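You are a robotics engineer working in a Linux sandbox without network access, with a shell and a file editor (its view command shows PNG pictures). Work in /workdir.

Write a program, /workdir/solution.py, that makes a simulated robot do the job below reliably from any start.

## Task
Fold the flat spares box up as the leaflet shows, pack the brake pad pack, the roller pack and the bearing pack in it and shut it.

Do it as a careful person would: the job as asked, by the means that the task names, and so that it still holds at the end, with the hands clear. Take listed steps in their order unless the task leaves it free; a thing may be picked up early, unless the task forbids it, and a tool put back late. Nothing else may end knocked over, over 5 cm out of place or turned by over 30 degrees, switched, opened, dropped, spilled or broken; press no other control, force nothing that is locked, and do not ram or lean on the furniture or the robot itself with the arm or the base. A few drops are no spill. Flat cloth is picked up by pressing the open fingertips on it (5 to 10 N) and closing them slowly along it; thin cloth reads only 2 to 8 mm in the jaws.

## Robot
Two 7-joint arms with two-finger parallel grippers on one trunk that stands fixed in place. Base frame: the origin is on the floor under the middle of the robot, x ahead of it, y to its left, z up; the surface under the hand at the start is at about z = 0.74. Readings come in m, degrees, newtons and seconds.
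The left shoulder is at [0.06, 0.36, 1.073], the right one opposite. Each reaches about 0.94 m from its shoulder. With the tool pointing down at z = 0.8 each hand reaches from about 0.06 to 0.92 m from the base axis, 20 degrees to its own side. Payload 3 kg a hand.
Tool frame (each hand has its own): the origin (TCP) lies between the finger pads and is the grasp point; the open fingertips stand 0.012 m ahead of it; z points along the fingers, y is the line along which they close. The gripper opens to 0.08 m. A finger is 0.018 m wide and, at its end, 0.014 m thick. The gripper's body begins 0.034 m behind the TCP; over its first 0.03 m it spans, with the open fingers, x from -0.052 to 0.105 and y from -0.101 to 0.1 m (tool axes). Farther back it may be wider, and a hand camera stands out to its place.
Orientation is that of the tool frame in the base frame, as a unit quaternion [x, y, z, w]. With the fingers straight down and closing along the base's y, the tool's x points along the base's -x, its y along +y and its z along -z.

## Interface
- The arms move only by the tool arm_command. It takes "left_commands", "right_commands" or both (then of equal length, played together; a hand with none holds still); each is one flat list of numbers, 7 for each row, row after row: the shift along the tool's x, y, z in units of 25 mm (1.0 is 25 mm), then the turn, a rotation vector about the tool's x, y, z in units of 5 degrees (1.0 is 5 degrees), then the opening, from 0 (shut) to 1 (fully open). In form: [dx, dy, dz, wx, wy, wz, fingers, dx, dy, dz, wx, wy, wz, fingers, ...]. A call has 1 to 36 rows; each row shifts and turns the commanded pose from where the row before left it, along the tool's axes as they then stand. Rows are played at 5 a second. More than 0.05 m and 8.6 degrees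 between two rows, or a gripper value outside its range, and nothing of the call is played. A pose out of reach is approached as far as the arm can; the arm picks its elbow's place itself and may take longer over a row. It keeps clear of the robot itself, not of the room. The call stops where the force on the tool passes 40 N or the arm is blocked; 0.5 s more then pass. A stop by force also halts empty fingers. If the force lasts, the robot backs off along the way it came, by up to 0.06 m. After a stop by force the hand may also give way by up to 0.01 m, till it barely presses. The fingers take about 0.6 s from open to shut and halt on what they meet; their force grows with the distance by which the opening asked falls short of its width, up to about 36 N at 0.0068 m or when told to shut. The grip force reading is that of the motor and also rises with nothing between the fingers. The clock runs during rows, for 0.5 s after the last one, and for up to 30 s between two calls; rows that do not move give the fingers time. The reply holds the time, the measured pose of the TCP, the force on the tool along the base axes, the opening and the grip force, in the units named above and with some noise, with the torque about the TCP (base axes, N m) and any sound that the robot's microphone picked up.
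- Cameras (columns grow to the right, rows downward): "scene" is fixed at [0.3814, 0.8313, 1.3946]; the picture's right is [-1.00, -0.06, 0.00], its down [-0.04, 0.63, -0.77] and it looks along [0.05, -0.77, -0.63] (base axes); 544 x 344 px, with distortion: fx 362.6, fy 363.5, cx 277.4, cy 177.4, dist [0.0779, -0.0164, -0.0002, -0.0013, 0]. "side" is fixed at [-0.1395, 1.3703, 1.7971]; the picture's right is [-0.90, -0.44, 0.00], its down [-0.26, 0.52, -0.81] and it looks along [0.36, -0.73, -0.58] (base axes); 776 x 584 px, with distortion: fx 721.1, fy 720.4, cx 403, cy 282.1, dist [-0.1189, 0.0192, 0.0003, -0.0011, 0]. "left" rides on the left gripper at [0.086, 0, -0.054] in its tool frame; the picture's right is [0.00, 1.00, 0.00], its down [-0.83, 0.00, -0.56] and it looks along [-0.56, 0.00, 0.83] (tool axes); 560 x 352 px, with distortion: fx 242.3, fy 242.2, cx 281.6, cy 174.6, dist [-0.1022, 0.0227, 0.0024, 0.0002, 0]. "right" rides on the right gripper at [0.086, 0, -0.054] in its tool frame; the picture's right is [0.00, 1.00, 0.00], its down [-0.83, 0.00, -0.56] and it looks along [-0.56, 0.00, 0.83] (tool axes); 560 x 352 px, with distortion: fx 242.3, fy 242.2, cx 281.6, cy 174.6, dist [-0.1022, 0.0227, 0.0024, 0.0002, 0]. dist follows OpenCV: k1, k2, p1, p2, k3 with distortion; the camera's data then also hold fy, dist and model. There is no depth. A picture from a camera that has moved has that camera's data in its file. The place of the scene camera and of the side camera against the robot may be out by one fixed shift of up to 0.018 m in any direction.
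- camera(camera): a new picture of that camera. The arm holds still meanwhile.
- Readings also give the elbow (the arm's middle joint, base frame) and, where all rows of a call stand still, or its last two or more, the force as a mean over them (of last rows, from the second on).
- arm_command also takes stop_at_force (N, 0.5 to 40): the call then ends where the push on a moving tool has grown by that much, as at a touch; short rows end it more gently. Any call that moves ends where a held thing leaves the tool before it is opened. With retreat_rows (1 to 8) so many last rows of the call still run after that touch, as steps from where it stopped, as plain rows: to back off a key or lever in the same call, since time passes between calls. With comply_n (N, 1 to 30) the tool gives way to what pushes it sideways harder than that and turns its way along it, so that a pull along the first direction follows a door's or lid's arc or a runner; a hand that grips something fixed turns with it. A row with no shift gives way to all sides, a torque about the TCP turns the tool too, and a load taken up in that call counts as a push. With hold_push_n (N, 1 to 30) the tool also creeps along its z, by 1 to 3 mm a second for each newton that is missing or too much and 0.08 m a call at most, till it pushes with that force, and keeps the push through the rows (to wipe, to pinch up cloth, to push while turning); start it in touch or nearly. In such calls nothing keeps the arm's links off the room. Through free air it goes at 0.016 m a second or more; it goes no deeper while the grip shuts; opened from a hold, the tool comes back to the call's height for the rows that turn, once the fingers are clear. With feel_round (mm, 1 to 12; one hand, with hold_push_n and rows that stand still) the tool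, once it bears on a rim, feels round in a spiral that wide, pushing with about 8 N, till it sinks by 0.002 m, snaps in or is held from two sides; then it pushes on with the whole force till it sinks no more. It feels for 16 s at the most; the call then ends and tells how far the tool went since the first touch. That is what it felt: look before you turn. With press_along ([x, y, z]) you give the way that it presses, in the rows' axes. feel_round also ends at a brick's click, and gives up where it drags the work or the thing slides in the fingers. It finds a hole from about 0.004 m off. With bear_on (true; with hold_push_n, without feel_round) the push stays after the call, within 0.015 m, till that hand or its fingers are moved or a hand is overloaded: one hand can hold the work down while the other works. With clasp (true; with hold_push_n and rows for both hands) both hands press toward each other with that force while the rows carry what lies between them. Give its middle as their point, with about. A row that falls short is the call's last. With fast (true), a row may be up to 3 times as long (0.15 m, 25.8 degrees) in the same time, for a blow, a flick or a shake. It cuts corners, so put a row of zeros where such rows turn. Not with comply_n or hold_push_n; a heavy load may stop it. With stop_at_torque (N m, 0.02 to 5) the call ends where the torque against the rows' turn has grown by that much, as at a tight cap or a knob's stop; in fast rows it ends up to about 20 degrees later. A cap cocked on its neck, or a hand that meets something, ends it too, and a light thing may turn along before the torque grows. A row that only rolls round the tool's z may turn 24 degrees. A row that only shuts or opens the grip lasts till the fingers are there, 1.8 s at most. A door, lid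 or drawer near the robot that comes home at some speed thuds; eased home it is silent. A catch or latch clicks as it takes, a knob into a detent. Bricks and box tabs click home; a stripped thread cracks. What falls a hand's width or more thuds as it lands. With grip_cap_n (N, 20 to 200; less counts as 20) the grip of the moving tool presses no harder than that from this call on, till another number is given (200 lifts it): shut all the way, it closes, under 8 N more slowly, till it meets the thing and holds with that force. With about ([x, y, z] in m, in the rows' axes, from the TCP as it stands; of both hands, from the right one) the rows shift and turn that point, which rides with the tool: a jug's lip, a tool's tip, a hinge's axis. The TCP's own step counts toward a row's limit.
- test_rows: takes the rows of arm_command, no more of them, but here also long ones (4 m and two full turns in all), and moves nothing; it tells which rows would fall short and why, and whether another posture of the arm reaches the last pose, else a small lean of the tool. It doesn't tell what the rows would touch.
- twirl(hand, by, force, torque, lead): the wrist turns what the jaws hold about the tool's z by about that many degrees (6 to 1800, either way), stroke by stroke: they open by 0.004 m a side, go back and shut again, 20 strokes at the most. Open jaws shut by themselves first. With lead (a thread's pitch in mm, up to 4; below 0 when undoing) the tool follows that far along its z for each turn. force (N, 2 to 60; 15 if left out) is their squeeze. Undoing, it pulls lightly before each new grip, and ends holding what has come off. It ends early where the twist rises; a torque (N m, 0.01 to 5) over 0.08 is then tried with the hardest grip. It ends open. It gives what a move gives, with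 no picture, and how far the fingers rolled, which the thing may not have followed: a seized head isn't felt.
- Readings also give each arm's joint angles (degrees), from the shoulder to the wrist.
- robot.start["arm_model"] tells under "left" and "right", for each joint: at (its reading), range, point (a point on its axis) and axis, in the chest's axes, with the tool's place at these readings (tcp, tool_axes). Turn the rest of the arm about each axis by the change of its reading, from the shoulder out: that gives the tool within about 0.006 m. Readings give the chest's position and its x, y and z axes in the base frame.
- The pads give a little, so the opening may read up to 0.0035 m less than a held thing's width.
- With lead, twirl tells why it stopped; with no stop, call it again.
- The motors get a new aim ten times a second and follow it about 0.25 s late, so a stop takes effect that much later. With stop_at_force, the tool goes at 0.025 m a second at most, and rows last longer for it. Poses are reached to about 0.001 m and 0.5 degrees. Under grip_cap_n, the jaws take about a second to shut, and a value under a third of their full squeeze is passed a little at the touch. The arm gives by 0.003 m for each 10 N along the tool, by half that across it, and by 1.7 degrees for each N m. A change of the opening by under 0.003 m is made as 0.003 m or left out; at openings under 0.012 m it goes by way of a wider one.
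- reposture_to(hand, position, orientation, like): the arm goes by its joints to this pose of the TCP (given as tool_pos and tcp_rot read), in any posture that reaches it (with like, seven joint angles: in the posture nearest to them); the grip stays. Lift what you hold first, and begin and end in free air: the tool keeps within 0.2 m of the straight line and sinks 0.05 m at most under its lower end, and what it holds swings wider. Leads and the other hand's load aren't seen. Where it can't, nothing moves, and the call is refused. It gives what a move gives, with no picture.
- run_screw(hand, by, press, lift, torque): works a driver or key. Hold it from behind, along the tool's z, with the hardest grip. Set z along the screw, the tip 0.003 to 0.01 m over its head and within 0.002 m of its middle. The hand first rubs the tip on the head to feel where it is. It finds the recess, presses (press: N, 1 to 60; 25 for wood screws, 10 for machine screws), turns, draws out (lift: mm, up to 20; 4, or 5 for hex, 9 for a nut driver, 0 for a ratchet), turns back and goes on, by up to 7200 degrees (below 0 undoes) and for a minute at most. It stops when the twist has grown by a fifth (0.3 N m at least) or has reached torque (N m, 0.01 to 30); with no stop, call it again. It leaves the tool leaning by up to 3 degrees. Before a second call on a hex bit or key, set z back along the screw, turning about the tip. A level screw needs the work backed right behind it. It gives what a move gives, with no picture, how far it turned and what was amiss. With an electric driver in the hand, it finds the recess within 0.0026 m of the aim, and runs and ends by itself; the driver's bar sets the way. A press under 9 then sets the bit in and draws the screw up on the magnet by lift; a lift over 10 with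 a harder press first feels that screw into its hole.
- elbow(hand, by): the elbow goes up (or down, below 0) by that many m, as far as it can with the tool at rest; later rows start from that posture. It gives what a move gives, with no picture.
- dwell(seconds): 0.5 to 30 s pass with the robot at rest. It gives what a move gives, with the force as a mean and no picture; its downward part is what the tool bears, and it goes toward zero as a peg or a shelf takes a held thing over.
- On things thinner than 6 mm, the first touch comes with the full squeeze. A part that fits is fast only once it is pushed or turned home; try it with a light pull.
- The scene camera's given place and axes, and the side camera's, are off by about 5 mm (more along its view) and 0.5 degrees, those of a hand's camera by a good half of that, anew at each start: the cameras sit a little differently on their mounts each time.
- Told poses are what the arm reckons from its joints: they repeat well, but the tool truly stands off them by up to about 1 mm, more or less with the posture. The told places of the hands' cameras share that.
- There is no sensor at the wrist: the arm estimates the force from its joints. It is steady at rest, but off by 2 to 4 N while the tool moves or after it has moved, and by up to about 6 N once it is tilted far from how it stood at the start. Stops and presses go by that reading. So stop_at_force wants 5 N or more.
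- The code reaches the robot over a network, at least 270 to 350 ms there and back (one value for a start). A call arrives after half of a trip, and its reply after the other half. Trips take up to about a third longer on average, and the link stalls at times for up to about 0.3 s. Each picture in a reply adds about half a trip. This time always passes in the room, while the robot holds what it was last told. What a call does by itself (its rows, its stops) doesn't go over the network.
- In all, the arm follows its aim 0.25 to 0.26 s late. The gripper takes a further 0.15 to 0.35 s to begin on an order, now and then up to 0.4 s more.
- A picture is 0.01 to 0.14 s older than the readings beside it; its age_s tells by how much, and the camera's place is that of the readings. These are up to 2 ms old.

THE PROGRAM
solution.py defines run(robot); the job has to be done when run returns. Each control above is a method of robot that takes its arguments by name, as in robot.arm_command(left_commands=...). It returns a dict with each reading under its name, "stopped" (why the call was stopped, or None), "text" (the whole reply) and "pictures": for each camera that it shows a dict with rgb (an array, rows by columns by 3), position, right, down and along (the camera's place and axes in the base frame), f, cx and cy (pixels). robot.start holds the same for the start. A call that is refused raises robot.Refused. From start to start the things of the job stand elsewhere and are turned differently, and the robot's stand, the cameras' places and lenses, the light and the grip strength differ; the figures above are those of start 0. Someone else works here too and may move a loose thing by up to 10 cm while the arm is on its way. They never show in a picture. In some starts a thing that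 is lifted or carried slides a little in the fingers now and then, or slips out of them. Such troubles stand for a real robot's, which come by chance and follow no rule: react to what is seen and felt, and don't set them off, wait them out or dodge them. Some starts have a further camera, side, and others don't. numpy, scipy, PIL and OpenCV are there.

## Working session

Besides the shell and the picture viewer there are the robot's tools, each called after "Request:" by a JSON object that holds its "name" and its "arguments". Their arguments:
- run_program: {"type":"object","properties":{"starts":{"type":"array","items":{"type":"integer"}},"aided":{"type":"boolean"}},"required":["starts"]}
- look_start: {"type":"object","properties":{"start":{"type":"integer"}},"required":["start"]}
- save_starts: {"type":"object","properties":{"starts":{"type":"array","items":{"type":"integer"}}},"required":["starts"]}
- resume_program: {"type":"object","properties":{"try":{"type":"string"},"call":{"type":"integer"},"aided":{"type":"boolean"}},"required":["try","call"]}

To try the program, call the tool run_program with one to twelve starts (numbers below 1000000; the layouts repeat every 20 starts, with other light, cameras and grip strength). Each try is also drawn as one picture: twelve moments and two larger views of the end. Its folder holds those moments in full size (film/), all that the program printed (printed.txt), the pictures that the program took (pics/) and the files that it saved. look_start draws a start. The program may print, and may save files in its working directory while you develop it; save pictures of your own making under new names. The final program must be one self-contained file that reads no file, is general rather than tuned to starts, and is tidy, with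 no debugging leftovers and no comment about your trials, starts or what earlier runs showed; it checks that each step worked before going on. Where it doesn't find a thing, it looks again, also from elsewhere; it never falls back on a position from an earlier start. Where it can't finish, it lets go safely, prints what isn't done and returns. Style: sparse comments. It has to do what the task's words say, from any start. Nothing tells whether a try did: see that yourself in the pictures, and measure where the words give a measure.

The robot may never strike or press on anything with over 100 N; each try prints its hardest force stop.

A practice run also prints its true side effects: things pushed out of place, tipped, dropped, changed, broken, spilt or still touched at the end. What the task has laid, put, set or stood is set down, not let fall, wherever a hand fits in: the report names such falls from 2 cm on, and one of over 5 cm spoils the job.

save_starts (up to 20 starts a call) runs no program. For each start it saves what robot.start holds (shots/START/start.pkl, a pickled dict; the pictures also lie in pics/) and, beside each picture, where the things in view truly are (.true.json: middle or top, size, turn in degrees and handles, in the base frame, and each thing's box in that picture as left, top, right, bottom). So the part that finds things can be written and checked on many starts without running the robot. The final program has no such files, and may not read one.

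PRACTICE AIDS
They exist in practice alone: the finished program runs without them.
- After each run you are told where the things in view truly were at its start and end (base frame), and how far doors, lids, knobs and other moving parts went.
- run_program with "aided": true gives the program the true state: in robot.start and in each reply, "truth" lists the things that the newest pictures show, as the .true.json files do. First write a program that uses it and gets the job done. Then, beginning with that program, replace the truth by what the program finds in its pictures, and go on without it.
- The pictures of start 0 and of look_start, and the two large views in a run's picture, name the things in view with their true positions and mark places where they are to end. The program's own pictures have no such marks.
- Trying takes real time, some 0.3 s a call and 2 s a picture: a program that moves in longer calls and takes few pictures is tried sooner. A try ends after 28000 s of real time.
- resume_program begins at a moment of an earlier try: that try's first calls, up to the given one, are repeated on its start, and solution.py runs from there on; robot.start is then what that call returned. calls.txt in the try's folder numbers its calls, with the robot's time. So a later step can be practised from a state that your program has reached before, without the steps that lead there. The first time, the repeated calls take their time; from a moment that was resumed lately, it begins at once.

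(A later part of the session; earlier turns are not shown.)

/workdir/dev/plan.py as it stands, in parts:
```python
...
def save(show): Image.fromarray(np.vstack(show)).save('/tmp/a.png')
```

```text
truly, at the start (base frame, m): flat spares box middle [0.442, 0.039, 0.741], turned 9.0 degrees; brake pad pack middle [0.362, -0.223, 0.75], turned 39.0 degrees; flat spares box inside top [0.442, 0.04, 0.743], turned 9.0 degrees; roller pack middle [0.494, -0.35, 0.75], turned 38.0 degrees; bearing pack middle [0.524, -0.194, 0.749], turned 177.0 degrees; leaflet middle [0.754, 0.231, 0.873], turned -102.0 degrees; flat spares box inner wall middle [0.47, -0.132, 0.741], turned to -0.0 degrees (shut 90.0, open 0.0); flat spares box wall top middle [0.465, -0.103, 0.741], turned to -0.0 degrees (shut 90.0, open 0.0); flat spares box right back ear middle [0.54, 0.169, 0.741], turned to 0.0 degrees (shut 90.0, open 0.0); flat spares box front wall middle [0.46, -0.073, 0.741], turned to -0.0 degrees (shut 90.0, open 0.0); flat spares box right side middle [0.559, 0.058, 0.741], turned to 0.0 degrees (shut 90.0, open 0.0); flat spares box left front ear middle [0.344, -0.091, 0.741], turned to -0.0 degrees (shut 90.0, open 0.0); flat spares box right lid wing middle [0.512, 0.278, 0.741], turned to 0.0 degrees (shut 90.0, open 0.0); flat spares box back wall middle [0.424, 0.151, 0.741], turned to -0.0 degrees (shut 90.0, open 0.0); flat spares box right front ear middle [0.577, -0.053, 0.741], turned to -0.0 degrees (shut 90.0, open 0.0); flat spares box lid middle [0.406, 0.257, 0.741], turned to 0.0 degrees (shut 90.0, open 0.0)
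truly, at the end (base frame, m): flat spares box middle [0.479, 0.012, 0.741], turned 8.0 degrees; brake pad pack middle [0.508, -0.009, 0.753], turned 99.0 degrees; flat spares box inside top [0.478, 0.014, 0.743], turned 8.0 degrees; roller pack middle [0.436, -0.009, 0.753], turned 9.0 degrees; bearing pack middle [0.47, 0.059, 0.752], turned -171.0 degrees; flat spares box wall top middle [0.491, -0.07, 0.794], turned to 92.1 degrees (shut 90.0, open 0.0); flat spares box front wall middle [0.491, -0.074, 0.768], turned to 89.5 degrees (shut 90.0, open 0.0); flat spares box lid flap middle [0.49, -0.063, 0.771], turned to 85.6 degrees (shut 90.0, open 0.0); flat spares box inner wall middle [0.49, -0.067, 0.768], turned to 88.3 degrees (shut 90.0, open 0.0); flat spares box left front ear middle [0.429, -0.079, 0.768], turned to 89.6 degrees (shut 90.0, open 0.0); flat spares box right front ear middle [0.553, -0.061, 0.768], turned to 89.6 degrees (shut 90.0, open 0.0); flat spares box lid middle [0.478, 0.019, 0.794], turned to 92.9 degrees (shut 90.0, open 0.0); flat spares box left lid wing middle [0.392, 0.003, 0.773], turned to 91.2 degrees (shut 90.0, open 0.0); flat spares box right lid wing middle [0.564, 0.029, 0.773], turned to 89.8 degrees (shut 90.0, open 0.0); flat spares box left side middle [0.388, -0.001, 0.768], turned to 89.6 degrees (shut 90.0, open 0.0); flat spares box right side middle [0.569, 0.026, 0.768], turned to 89.6 degrees (shut 90.0, open 0.0)
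truly, parts that move: flat spares box inner wall turns from 90 (shut) to 0 (open) degrees: -0 at the start, -0.9 to 121.3 on the way, 88.3 at the end; flat spares box wall top turns from 90 (shut) to 0 (open) degrees: -0 at the start, -0.2 to 94.2 on the way, 92.1 at the end; flat spares box right back ear turns from 90 (shut) to 0 (open) degrees: 0 at the start, -61.7 to 156.8 on the way, 89.5 at the end; flat spares box front wall turns from 90 (shut) to 0 (open) degrees: -0 at the start, -0 to 91.1 on the way, 89.5 at the end; flat spares box right side turns from 90 (shut) to 0 (open) degrees: 0 at the start, 0 to 156.5 on the way, 89.6 at the end; flat spares box left front ear turns from 90 (shut) to 0 (open) degrees: -0 at the start, -69.2 to 140.1 on the way, 89.6 at the end; flat spares box right lid wing turns from 90 (shut) to 0 (open) degrees: 0 at the start, 0 to 152.1 on the way, 89.8 at the end; flat spares box back wall turns from 90 (shut) to 0 (open) degrees: -0 at the start, -0.5 to 90.5 on the way, 87.6 at the end
Not done yet: move the bearing pack out of the way (the bearing pack is not in the fingers).
The box is folded, packed and shut.

start 176: the program ran to its end; ended at 1056 s after 474 calls; force stops 0; side effects: none; picture: runs/110_start176/film.png
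truly, at the start (base frame, m): flat spares box middle [0.562, 0.112, 0.741], turned -7.0 degrees; brake pad pack middle [0.419, -0.108, 0.75], turned -49.0 degrees; flat spares box inside top [0.562, 0.113, 0.743], turned -7.0 degrees; roller pack middle [0.365, -0.242, 0.75], turned -103.0 degrees; bearing pack middle [0.595, -0.128, 0.749], turned 16.0 degrees; flat spares box back wall middle [0.576, 0.224, 0.741], turned to -0.0 degrees (shut 90.0, open 0.0); flat spares box right side middle [0.679, 0.097, 0.741], turned to 0.0 degrees (shut 90.0, open 0.0); flat spares box left side middle [0.444, 0.127, 0.741], turned to 0.0 degrees (shut 90.0, open 0.0); flat spares box front wall middle [0.547, -0.001, 0.741], turned to -0.0 degrees (shut 90.0, open 0.0); leaflet middle [0.827, 0.175, 0.873], turned -92.0 degrees; flat spares box right back ear middle [0.693, 0.209, 0.741], turned to 0.0 degrees (shut 90.0, open 0.0); flat spares box left back ear middle [0.459, 0.238, 0.741], turned to 0.0 degrees (shut 90.0, open 0.0); flat spares box wall top middle [0.544, -0.03, 0.741], turned to -0.0 degrees (shut 90.0, open 0.0); flat spares box right front ear middle [0.665, -0.015, 0.741], turned to -0.0 degrees (shut 90.0, open 0.0); flat spares box left front ear middle [0.43, 0.015, 0.741], turned to -0.0 degrees (shut 90.0, open 0.0); flat spares box inner wall middle [0.54, -0.059, 0.741], turned to -0.0 degrees (shut 90.0, open 0.0)
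truly, at the end (base frame, m): flat spares box middle [0.48, 0.012, 0.741], turned 8.0 degrees; brake pad pack middle [0.511, -0.008, 0.753], turned -82.0 degrees; flat spares box inside top [0.48, 0.014, 0.743], turned 8.0 degrees; roller pack middle [0.442, -0.011, 0.753], turned -172.0 degrees; bearing pack middle [0.473, 0.06, 0.752], turned 9.0 degrees; flat spares box wall top middle [0.492, -0.07, 0.794], turned to 91.3 degrees (shut 90.0, open 0.0); flat spares box front wall middle [0.493, -0.073, 0.768], turned to 89.5 degrees (shut 90.0, open 0.0); flat spares box lid flap middle [0.491, -0.062, 0.771], turned to 85.9 degrees (shut 90.0, open 0.0); flat spares box inner wall middle [0.492, -0.067, 0.768], turned to 89.0 degrees (shut 90.0, open 0.0); flat spares box left front ear middle [0.431, -0.079, 0.768], turned to 89.6 degrees (shut 90.0, open 0.0); flat spares box right front ear middle [0.554, -0.061, 0.768], turned to 89.6 degrees (shut 90.0, open 0.0); flat spares box lid middle [0.479, 0.019, 0.794], turned to 92.8 degrees (shut 90.0, open 0.0); flat spares box left lid wing middle [0.394, 0.004, 0.773], turned to 90.2 degrees (shut 90.0, open 0.0); flat spares box right lid wing middle [0.566, 0.029, 0.773], turned to 88.5 degrees (shut 90.0, open 0.0); flat spares box left side middle [0.39, -0.001, 0.768], turned to 89.5 degrees (shut 90.0, open 0.0); flat spares box right side middle [0.571, 0.026, 0.768], turned to 89.5 degrees (shut 90.0, open 0.0)
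truly, parts that move: flat spares box back wall turns from 90 (shut) to 0 (open) degrees: -0 at the start, -1.2 to 90.5 on the way, 87.6 at the end; flat spares box right side turns from 90 (shut) to 0 (open) degrees: 0 at the start, 0 to 155.8 on the way, 89.5 at the end; flat spares box left side turns from 90 (shut) to 0 (open) degrees: 0 at the start, 0 to 157.8 on the way, 89.5 at the end; flat spares box front wall turns from 90 (shut) to 0 (open) degrees: -0 at the start, -0.1 to 91.2 on the way, 89.5 at the end; flat spares box right back ear turns from 90 (shut) to 0 (open) degrees: 0 at the start, -61.8 to 157.2 on the way, 89.5 at the end; flat spares box left back ear turns from 90 (shut) to 0 (open) degrees: 0 at the start, -68.5 to 159.7 on the way, 89.5 at the end; flat spares box wall top turns from 90 (shut) to 0 (open) degrees: -0 at the start, -1.1 to 92.6 on the way, 91.3 at the end; flat spares box right front ear turns from 90 (shut) to 0 (open) degrees: -0 at the start, -61.8 to 137.5 on the way, 89.6 at the end
Not done yet: slide the blank within reach of both hands.
Not done yet: fold up the near side wall.
Not done yet: pack the brake pad pack (the brake pad pack is not in the fingers).
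The box is folded, packed and shut.

start 177: the program ran to its end; ended at 973 s after 433 calls; force stops 0; side effects: none; picture: runs/110_start177/film.png
truly, at the start (base frame, m): flat spares box middle [0.474, 0.135, 0.741], turned 18.0 degrees; brake pad pack middle [0.646, -0.158, 0.75], turned 177.0 degrees; flat spares box inside top [0.473, 0.136, 0.743], turned 18.0 degrees; roller pack middle [0.632, -0.271, 0.75], turned -142.0 degrees; bearing pack middle [0.676, -0.081, 0.749], turned -84.0 degrees; flat spares box right side middle [0.586, 0.171, 0.741], turned to 0.0 degrees (shut 90.0, open 0.0); flat spares box back wall middle [0.439, 0.242, 0.741], turned to -0.0 degrees (shut 90.0, open 0.0); flat spares box right back ear middle [0.551, 0.278, 0.741], turned to 0.0 degrees (shut 90.0, open 0.0); flat spares box front wall middle [0.509, 0.027, 0.741], turned to -0.0 degrees (shut 90.0, open 0.0); flat spares box right front ear middle [0.621, 0.064, 0.741], turned to -0.0 degrees (shut 90.0, open 0.0); flat spares box left side middle [0.362, 0.098, 0.741], turned to 0.0 degrees (shut 90.0, open 0.0); flat spares box left back ear middle [0.327, 0.205, 0.741], turned to 0.0 degrees (shut 90.0, open 0.0); flat spares box wall top middle [0.518, -0.002, 0.741], turned to -0.0 degrees (shut 90.0, open 0.0); flat spares box lid middle [0.406, 0.345, 0.741], turned to -0.0 degrees (shut 90.0, open 0.0); flat spares box inner wall middle [0.527, -0.03, 0.741], turned to -0.0 degrees (shut 90.0, open 0.0); flat spares box right lid wing middle [0.507, 0.382, 0.741], turned to 0.0 degrees (shut 90.0, open 0.0)
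truly, at the end (base frame, m): flat spares box middle [0.482, 0.01, 0.741], turned 8.0 degrees; brake pad pack middle [0.512, -0.011, 0.753], turned -82.0 degrees; flat spares box inside top [0.482, 0.012, 0.743], turned 8.0 degrees; roller pack middle [0.443, -0.012, 0.753], turned -172.0 degrees; bearing pack middle [0.476, 0.058, 0.752], turned -81.0 degrees; flat spares box wall top middle [0.493, -0.073, 0.794], turned to 92.2 degrees (shut 90.0, open 0.0); flat spares box front wall middle [0.494, -0.076, 0.768], turned to 89.5 degrees (shut 90.0, open 0.0); flat spares box inner wall middle [0.493, -0.069, 0.768], turned to 88.3 degrees (shut 90.0, open 0.0); flat spares box lid flap middle [0.492, -0.065, 0.769], turned to 84.8 degrees (shut 90.0, open 0.0); flat spares box left front ear middle [0.432, -0.081, 0.768], turned to 89.6 degrees (shut 90.0, open 0.0); flat spares box right front ear middle [0.555, -0.064, 0.768], turned to 89.6 degrees (shut 90.0, open 0.0); flat spares box lid middle [0.481, 0.017, 0.793], turned to 93.6 degrees (shut 90.0, open 0.0); flat spares box left lid wing middle [0.395, 0.002, 0.772], turned to 90.5 degrees (shut 90.0, open 0.0); flat spares box right lid wing middle [0.568, 0.026, 0.772], turned to 89.7 degrees (shut 90.0, open 0.0); flat spares box left side middle [0.391, -0.002, 0.768], turned to 89.7 degrees (shut 90.0, open 0.0); flat spares box right side middle [0.573, 0.023, 0.768], turned to 89.6 degrees (shut 90.0, open 0.0)
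truly, parts that move: flat spares box right side turns from 90 (shut) to 0 (open) degrees: 0 at the start, 0 to 156.4 on the way, 89.6 at the end; flat spares box back wall turns from 90 (shut) to 0 (open) degrees: -0 at the start, -0.4 to 90.5 on the way, 87.7 at the end; flat spares box right back ear turns from 90 (shut) to 0 (open) degrees: 0 at the start, -62.4 to 158.6 on the way, 89.5 at the end; flat spares box front wall turns from 90 (shut) to 0 (open) degrees: -0 at the start, -0 to 91.3 on the way, 89.5 at the end; flat spares box right front ear turns from 90 (shut) to 0 (open) degrees: -0 at the start, -63.8 to 140.4 on the way, 89.6 at the end; flat spares box left side turns from 90 (shut) to 0 (open) degrees: 0 at the start, -0.1 to 158.5 on the way, 89.7 at the end; flat spares box left back ear turns from 90 (shut) to 0 (open) degrees: 0 at the start, -70.7 to 156.3 on the way, 89.5 at the end; flat spares box wall top turns from 90 (shut) to 0 (open) degrees: -0 at the start, -0.2 to 94.5 on the way, 92.2 at the end
Not done yet: move the brake pad pack out of the way (a finger met something beside the brake pad pack).
The box is folded, packed and shut.

start 178: the program ran to its end; ended at 974 s after 434 calls; force stops 0; side effects: none; picture: runs/110_start178/film.png
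truly, at the start (base frame, m): flat spares box middle [0.482, 0.086, 0.741], turned -1.0 degrees; brake pad pack middle [0.347, -0.121, 0.75], turned 165.0 degrees; flat spares box inside top [0.482, 0.087, 0.743], turned -1.0 degrees; roller pack middle [0.425, -0.21, 0.75], turned 160.0 degrees; bearing pack middle [0.293, -0.207, 0.749], turned -84.0 degrees; flat spares box right side middle [0.6, 0.083, 0.742], turned to 0.0 degrees (shut 90.0, open 0.0); leaflet middle [0.748, 0.276, 0.873], turned -84.0 degrees; flat spares box right back ear middle [0.603, 0.196, 0.742], turned to 0.0 degrees (shut 90.0, open 0.0); flat spares box right front ear middle [0.598, -0.029, 0.741], turned to 0.0 degrees (shut 90.0, open 0.0); flat spares box back wall middle [0.485, 0.199, 0.741], turned to -0.0 degrees (shut 90.0, open 0.0); flat spares box front wall middle [0.48, -0.028, 0.741], turned to 0.0 degrees (shut 90.0, open 0.0); flat spares box right lid wing middle [0.595, 0.308, 0.741], turned to 0.0 degrees (shut 90.0, open 0.0); flat spares box inner wall middle [0.478, -0.087, 0.741], turned to 0.0 degrees (shut 90.0, open 0.0); flat spares box wall top middle [0.479, -0.057, 0.741], turned to 0.0 degrees (shut 90.0, open 0.0); flat spares box lid middle [0.487, 0.307, 0.741], turned to 0.0 degrees (shut 90.0, open 0.0); flat spares box left side middle [0.364, 0.088, 0.741], turned to 0.0 degrees (shut 90.0, open 0.0)
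truly, at the end (base frame, m): flat spares box middle [0.479, 0.011, 0.741], turned 8.0 degrees; brake pad pack middle [0.511, -0.01, 0.753], turned -82.0 degrees; flat spares box inside top [0.479, 0.013, 0.743], turned 8.0 degrees; roller pack middle [0.442, -0.01, 0.753], turned 7.0 degrees; bearing pack middle [0.474, 0.058, 0.752], turned -82.0 degrees; flat spares box wall top middle [0.491, -0.072, 0.794], turned to 91.2 degrees (shut 90.0, open 0.0); flat spares box front wall middle [0.492, -0.075, 0.768], turned to 89.5 degrees (shut 90.0, open 0.0); flat spares box inner wall middle [0.491, -0.068, 0.768], turned to 89.2 degrees (shut 90.0, open 0.0); flat spares box lid flap middle [0.49, -0.064, 0.77], turned to 85.3 degrees (shut 90.0, open 0.0); flat spares box right front ear middle [0.553, -0.062, 0.768], turned to 89.6 degrees (shut 90.0, open 0.0); flat spares box left front ear middle [0.429, -0.081, 0.768], turned to 89.6 degrees (shut 90.0, open 0.0); flat spares box lid middle [0.478, 0.018, 0.793], turned to 93.3 degrees (shut 90.0, open 0.0); flat spares box right lid wing middle [0.565, 0.028, 0.772], turned to 88.8 degrees (shut 90.0, open 0.0); flat spares box left lid wing middle [0.392, 0.002, 0.772], turned to 90.2 degrees (shut 90.0, open 0.0); flat spares box right side middle [0.57, 0.024, 0.768], turned to 89.4 degrees (shut 90.0, open 0.0); flat spares box left side middle [0.388, -0.002, 0.768], turned to 89.4 degrees (shut 90.0, open 0.0)
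truly, parts that move: flat spares box right side turns from 90 (shut) to 0 (open) degrees: 0 at the start, 0 to 155.8 on the way, 89.4 at the end; flat spares box right back ear turns from 90 (shut) to 0 (open) degrees: 0 at the start, -61.6 to 159.7 on the way, 89.5 at the end; flat spares box right front ear turns from 90 (shut) to 0 (open) degrees: 0 at the start, -61.8 to 138.8 on the way, 89.6 at the end; flat spares box back wall turns from 90 (shut) to 0 (open) degrees: -0 at the start, -0.8 to 90.5 on the way, 87.7 at the end; flat spares box front wall turns from 90 (shut) to 0 (open) degrees: 0 at the start, 0 to 91.2 on the way, 89.5 at the end; flat spares box right lid wing turns from 90 (shut) to 0 (open) degrees: 0 at the start, 0 to 150.3 on the way, 88.8 at the end; flat spares box inner wall turns from 90 (shut) to 0 (open) degrees: 0 at the start, -0.7 to 121.4 on the way, 89.2 at the end; flat spares box wall top turns from 90 (shut) to 0 (open) degrees: 0 at the start, -0.9 to 91.3 on the way, 91.2 at the end
The box is folded, packed and shut.

start 179: the program ran to its end; ended at 990 s after 444 calls; force stops 0; side effects: none; picture: runs/110_start179/film.png
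truly, at the start (base frame, m): flat spares box middle [0.398, 0.117, 0.741], turned -20.0 degrees; brake pad pack middle [0.326, -0.133, 0.75], turned 146.0 degrees; flat spares box inside top [0.399, 0.119, 0.743], turned -20.0 degrees; roller pack middle [0.535, -0.197, 0.75], turned 93.0 degrees; bearing pack middle [0.61, 0.044, 0.749], turned 178.0 degrees; flat spares box back wall middle [0.437, 0.224, 0.741], turned to -0.0 degrees (shut 90.0, open 0.0); flat spares box right back ear middle [0.548, 0.182, 0.741], turned to 0.0 degrees (shut 90.0, open 0.0); flat spares box lid middle [0.474, 0.325, 0.741], turned to 0.0 degrees (shut 90.0, open 0.0); flat spares box right lid wing middle [0.577, 0.291, 0.741], turned to 0.0 degrees (shut 90.0, open 0.0); flat spares box right side middle [0.509, 0.077, 0.741], turned to 0.0 degrees (shut 90.0, open 0.0); flat spares box left back ear middle [0.326, 0.264, 0.741], turned to 0.0 degrees (shut 90.0, open 0.0); flat spares box left lid wing middle [0.374, 0.365, 0.741], turned to 0.0 degrees (shut 90.0, open 0.0); flat spares box lid flap middle [0.51, 0.422, 0.741], turned to 0.0 degrees (shut 90.0, open 0.0); flat spares box left side middle [0.287, 0.158, 0.741], turned to 0.0 degrees (shut 90.0, open 0.0); leaflet middle [0.779, 0.248, 0.873], turned -90.0 degrees; flat spares box front wall middle [0.359, 0.011, 0.741], turned to -0.0 degrees (shut 90.0, open 0.0)
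truly, at the end (base frame, m): flat spares box middle [0.483, 0.007, 0.741], turned 8.0 degrees; brake pad pack middle [0.513, -0.015, 0.753], turned 98.0 degrees; flat spares box inside top [0.483, 0.009, 0.743], turned 8.0 degrees; roller pack middle [0.443, -0.014, 0.753], turned 8.0 degrees; bearing pack middle [0.478, 0.054, 0.752], turned -172.0 degrees; flat spares box wall top middle [0.495, -0.075, 0.794], turned to 92.0 degrees (shut 90.0, open 0.0); flat spares box front wall middle [0.495, -0.079, 0.768], turned to 89.5 degrees (shut 90.0, open 0.0); flat spares box lid flap middle [0.494, -0.068, 0.771], turned to 85.7 degrees (shut 90.0, open 0.0); flat spares box inner wall middle [0.494, -0.072, 0.768], turned to 88.4 degrees (shut 90.0, open 0.0); flat spares box left front ear middle [0.433, -0.084, 0.768], turned to 89.6 degrees (shut 90.0, open 0.0); flat spares box right front ear middle [0.557, -0.066, 0.768], turned to 89.6 degrees (shut 90.0, open 0.0); flat spares box lid middle [0.482, 0.014, 0.794], turned to 92.8 degrees (shut 90.0, open 0.0); flat spares box left lid wing middle [0.396, -0.001, 0.773], turned to 89.9 degrees (shut 90.0, open 0.0); flat spares box right lid wing middle [0.569, 0.023, 0.773], turned to 88.7 degrees (shut 90.0, open 0.0); flat spares box left side middle [0.392, -0.006, 0.768], turned to 89.6 degrees (shut 90.0, open 0.0); flat spares box right side middle [0.574, 0.02, 0.768], turned to 89.6 degrees (shut 90.0, open 0.0)
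truly, parts that move: flat spares box back wall turns from 90 (shut) to 0 (open) degrees: -0 at the start, -0.8 to 90.5 on the way, 87.6 at the end; flat spares box right back ear turns from 90 (shut) to 0 (open) degrees: 0 at the start, -62.7 to 156.6 on the way, 89.5 at the end; flat spares box lid turns from 90 (shut) to 0 (open) degrees: 0 at the start, -1.2 to 92.9 on the way, 92.8 at the end; flat spares box right lid wing turns from 90 (shut) to 0 (open) degrees: 0 at the start, 0 to 150.1 on the way, 88.7 at the end; flat spares box right side turns from 90 (shut) to 0 (open) degrees: 0 at the start, 0 to 156.5 on the way, 89.6 at the end; flat spares box left back ear turns from 90 (shut) to 0 (open) degrees: 0 at the start, -68.2 to 157.1 on the way, 89.5 at the end; flat spares box left lid wing turns from 90 (shut) to 0 (open) degrees: 0 at the start, 0 to 152.3 on the way, 89.9 at the end; flat spares box lid flap turns from 90 (shut) to 0 (open) degrees: 0 at the start, -0.1 to 111.8 on the way, 85.7 at the end
Not done yet: slide the blank within reach of both hands.
The box is folded, packed and shut.
```

```bash
cd /workdir; python3 - <<'EOF'
from PIL import Image
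import glob
ims=[Image.open(f).convert('RGB') for f in sorted(glob.glob('runs/110_start172/pics/*_right.png'))[-5:-2]]
ims=[im.resize((522,328)) for im in ims]
ends=[Image.open(sorted(glob.glob(f'runs/110_start{s}/pics/*_right.png'))[-1]).convert('RGB').resize((313,197)) for s in range(170,180)]
W=Image.new('RGB',(1566,328+394))
for i,im in enumerate(ims): W.paste(im,(522*i,0))
for i,im in enumerate(ends): W.paste(im,(313*(i%5),328+197*(i//5)))
W.save('/tmp/a.png')
EOF
cmp solution.py dev/final_109.py && echo same; grep -l 'Not done yet' runs/109_*/printed.txt runs/110_*/printed.txt | wc -l
```

```text
same
16
```

View /tmp/a.png

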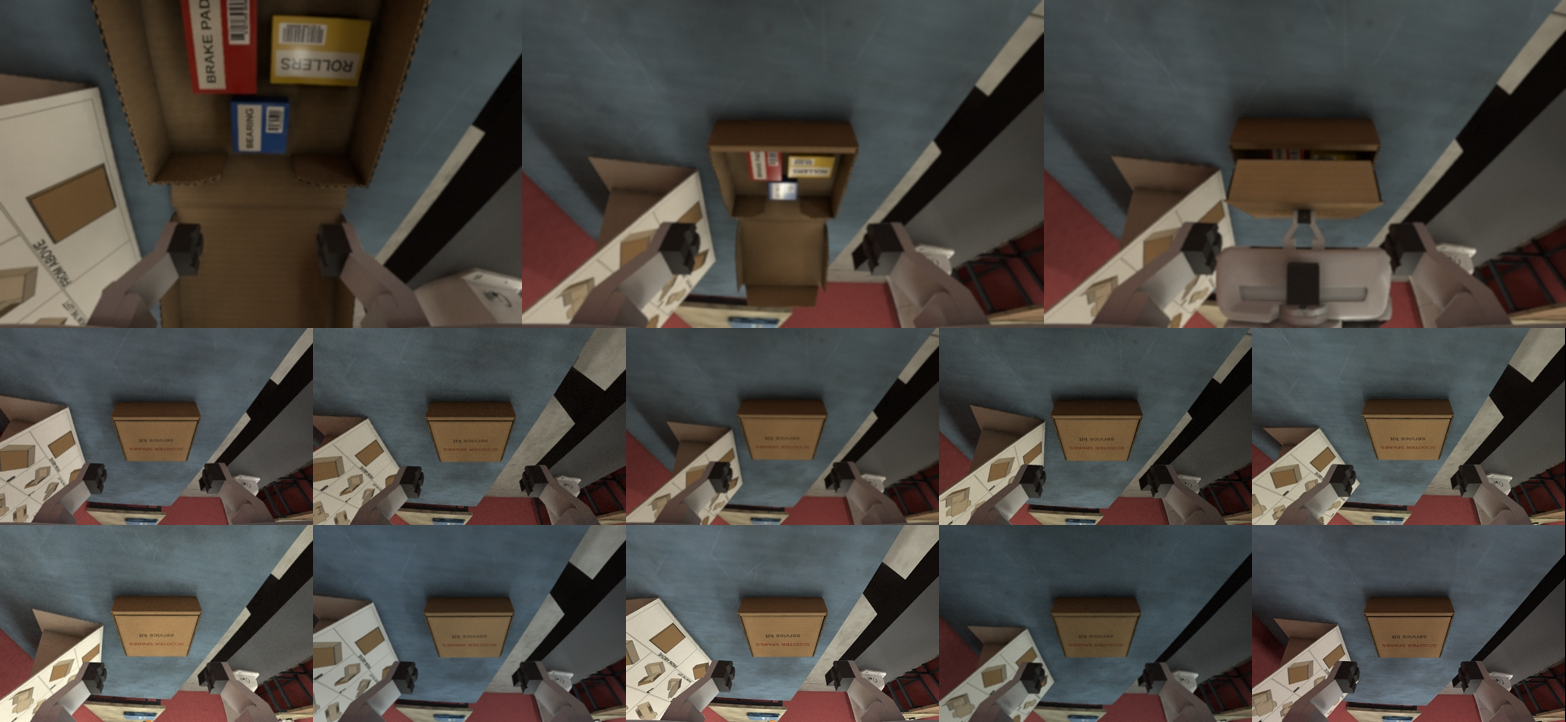

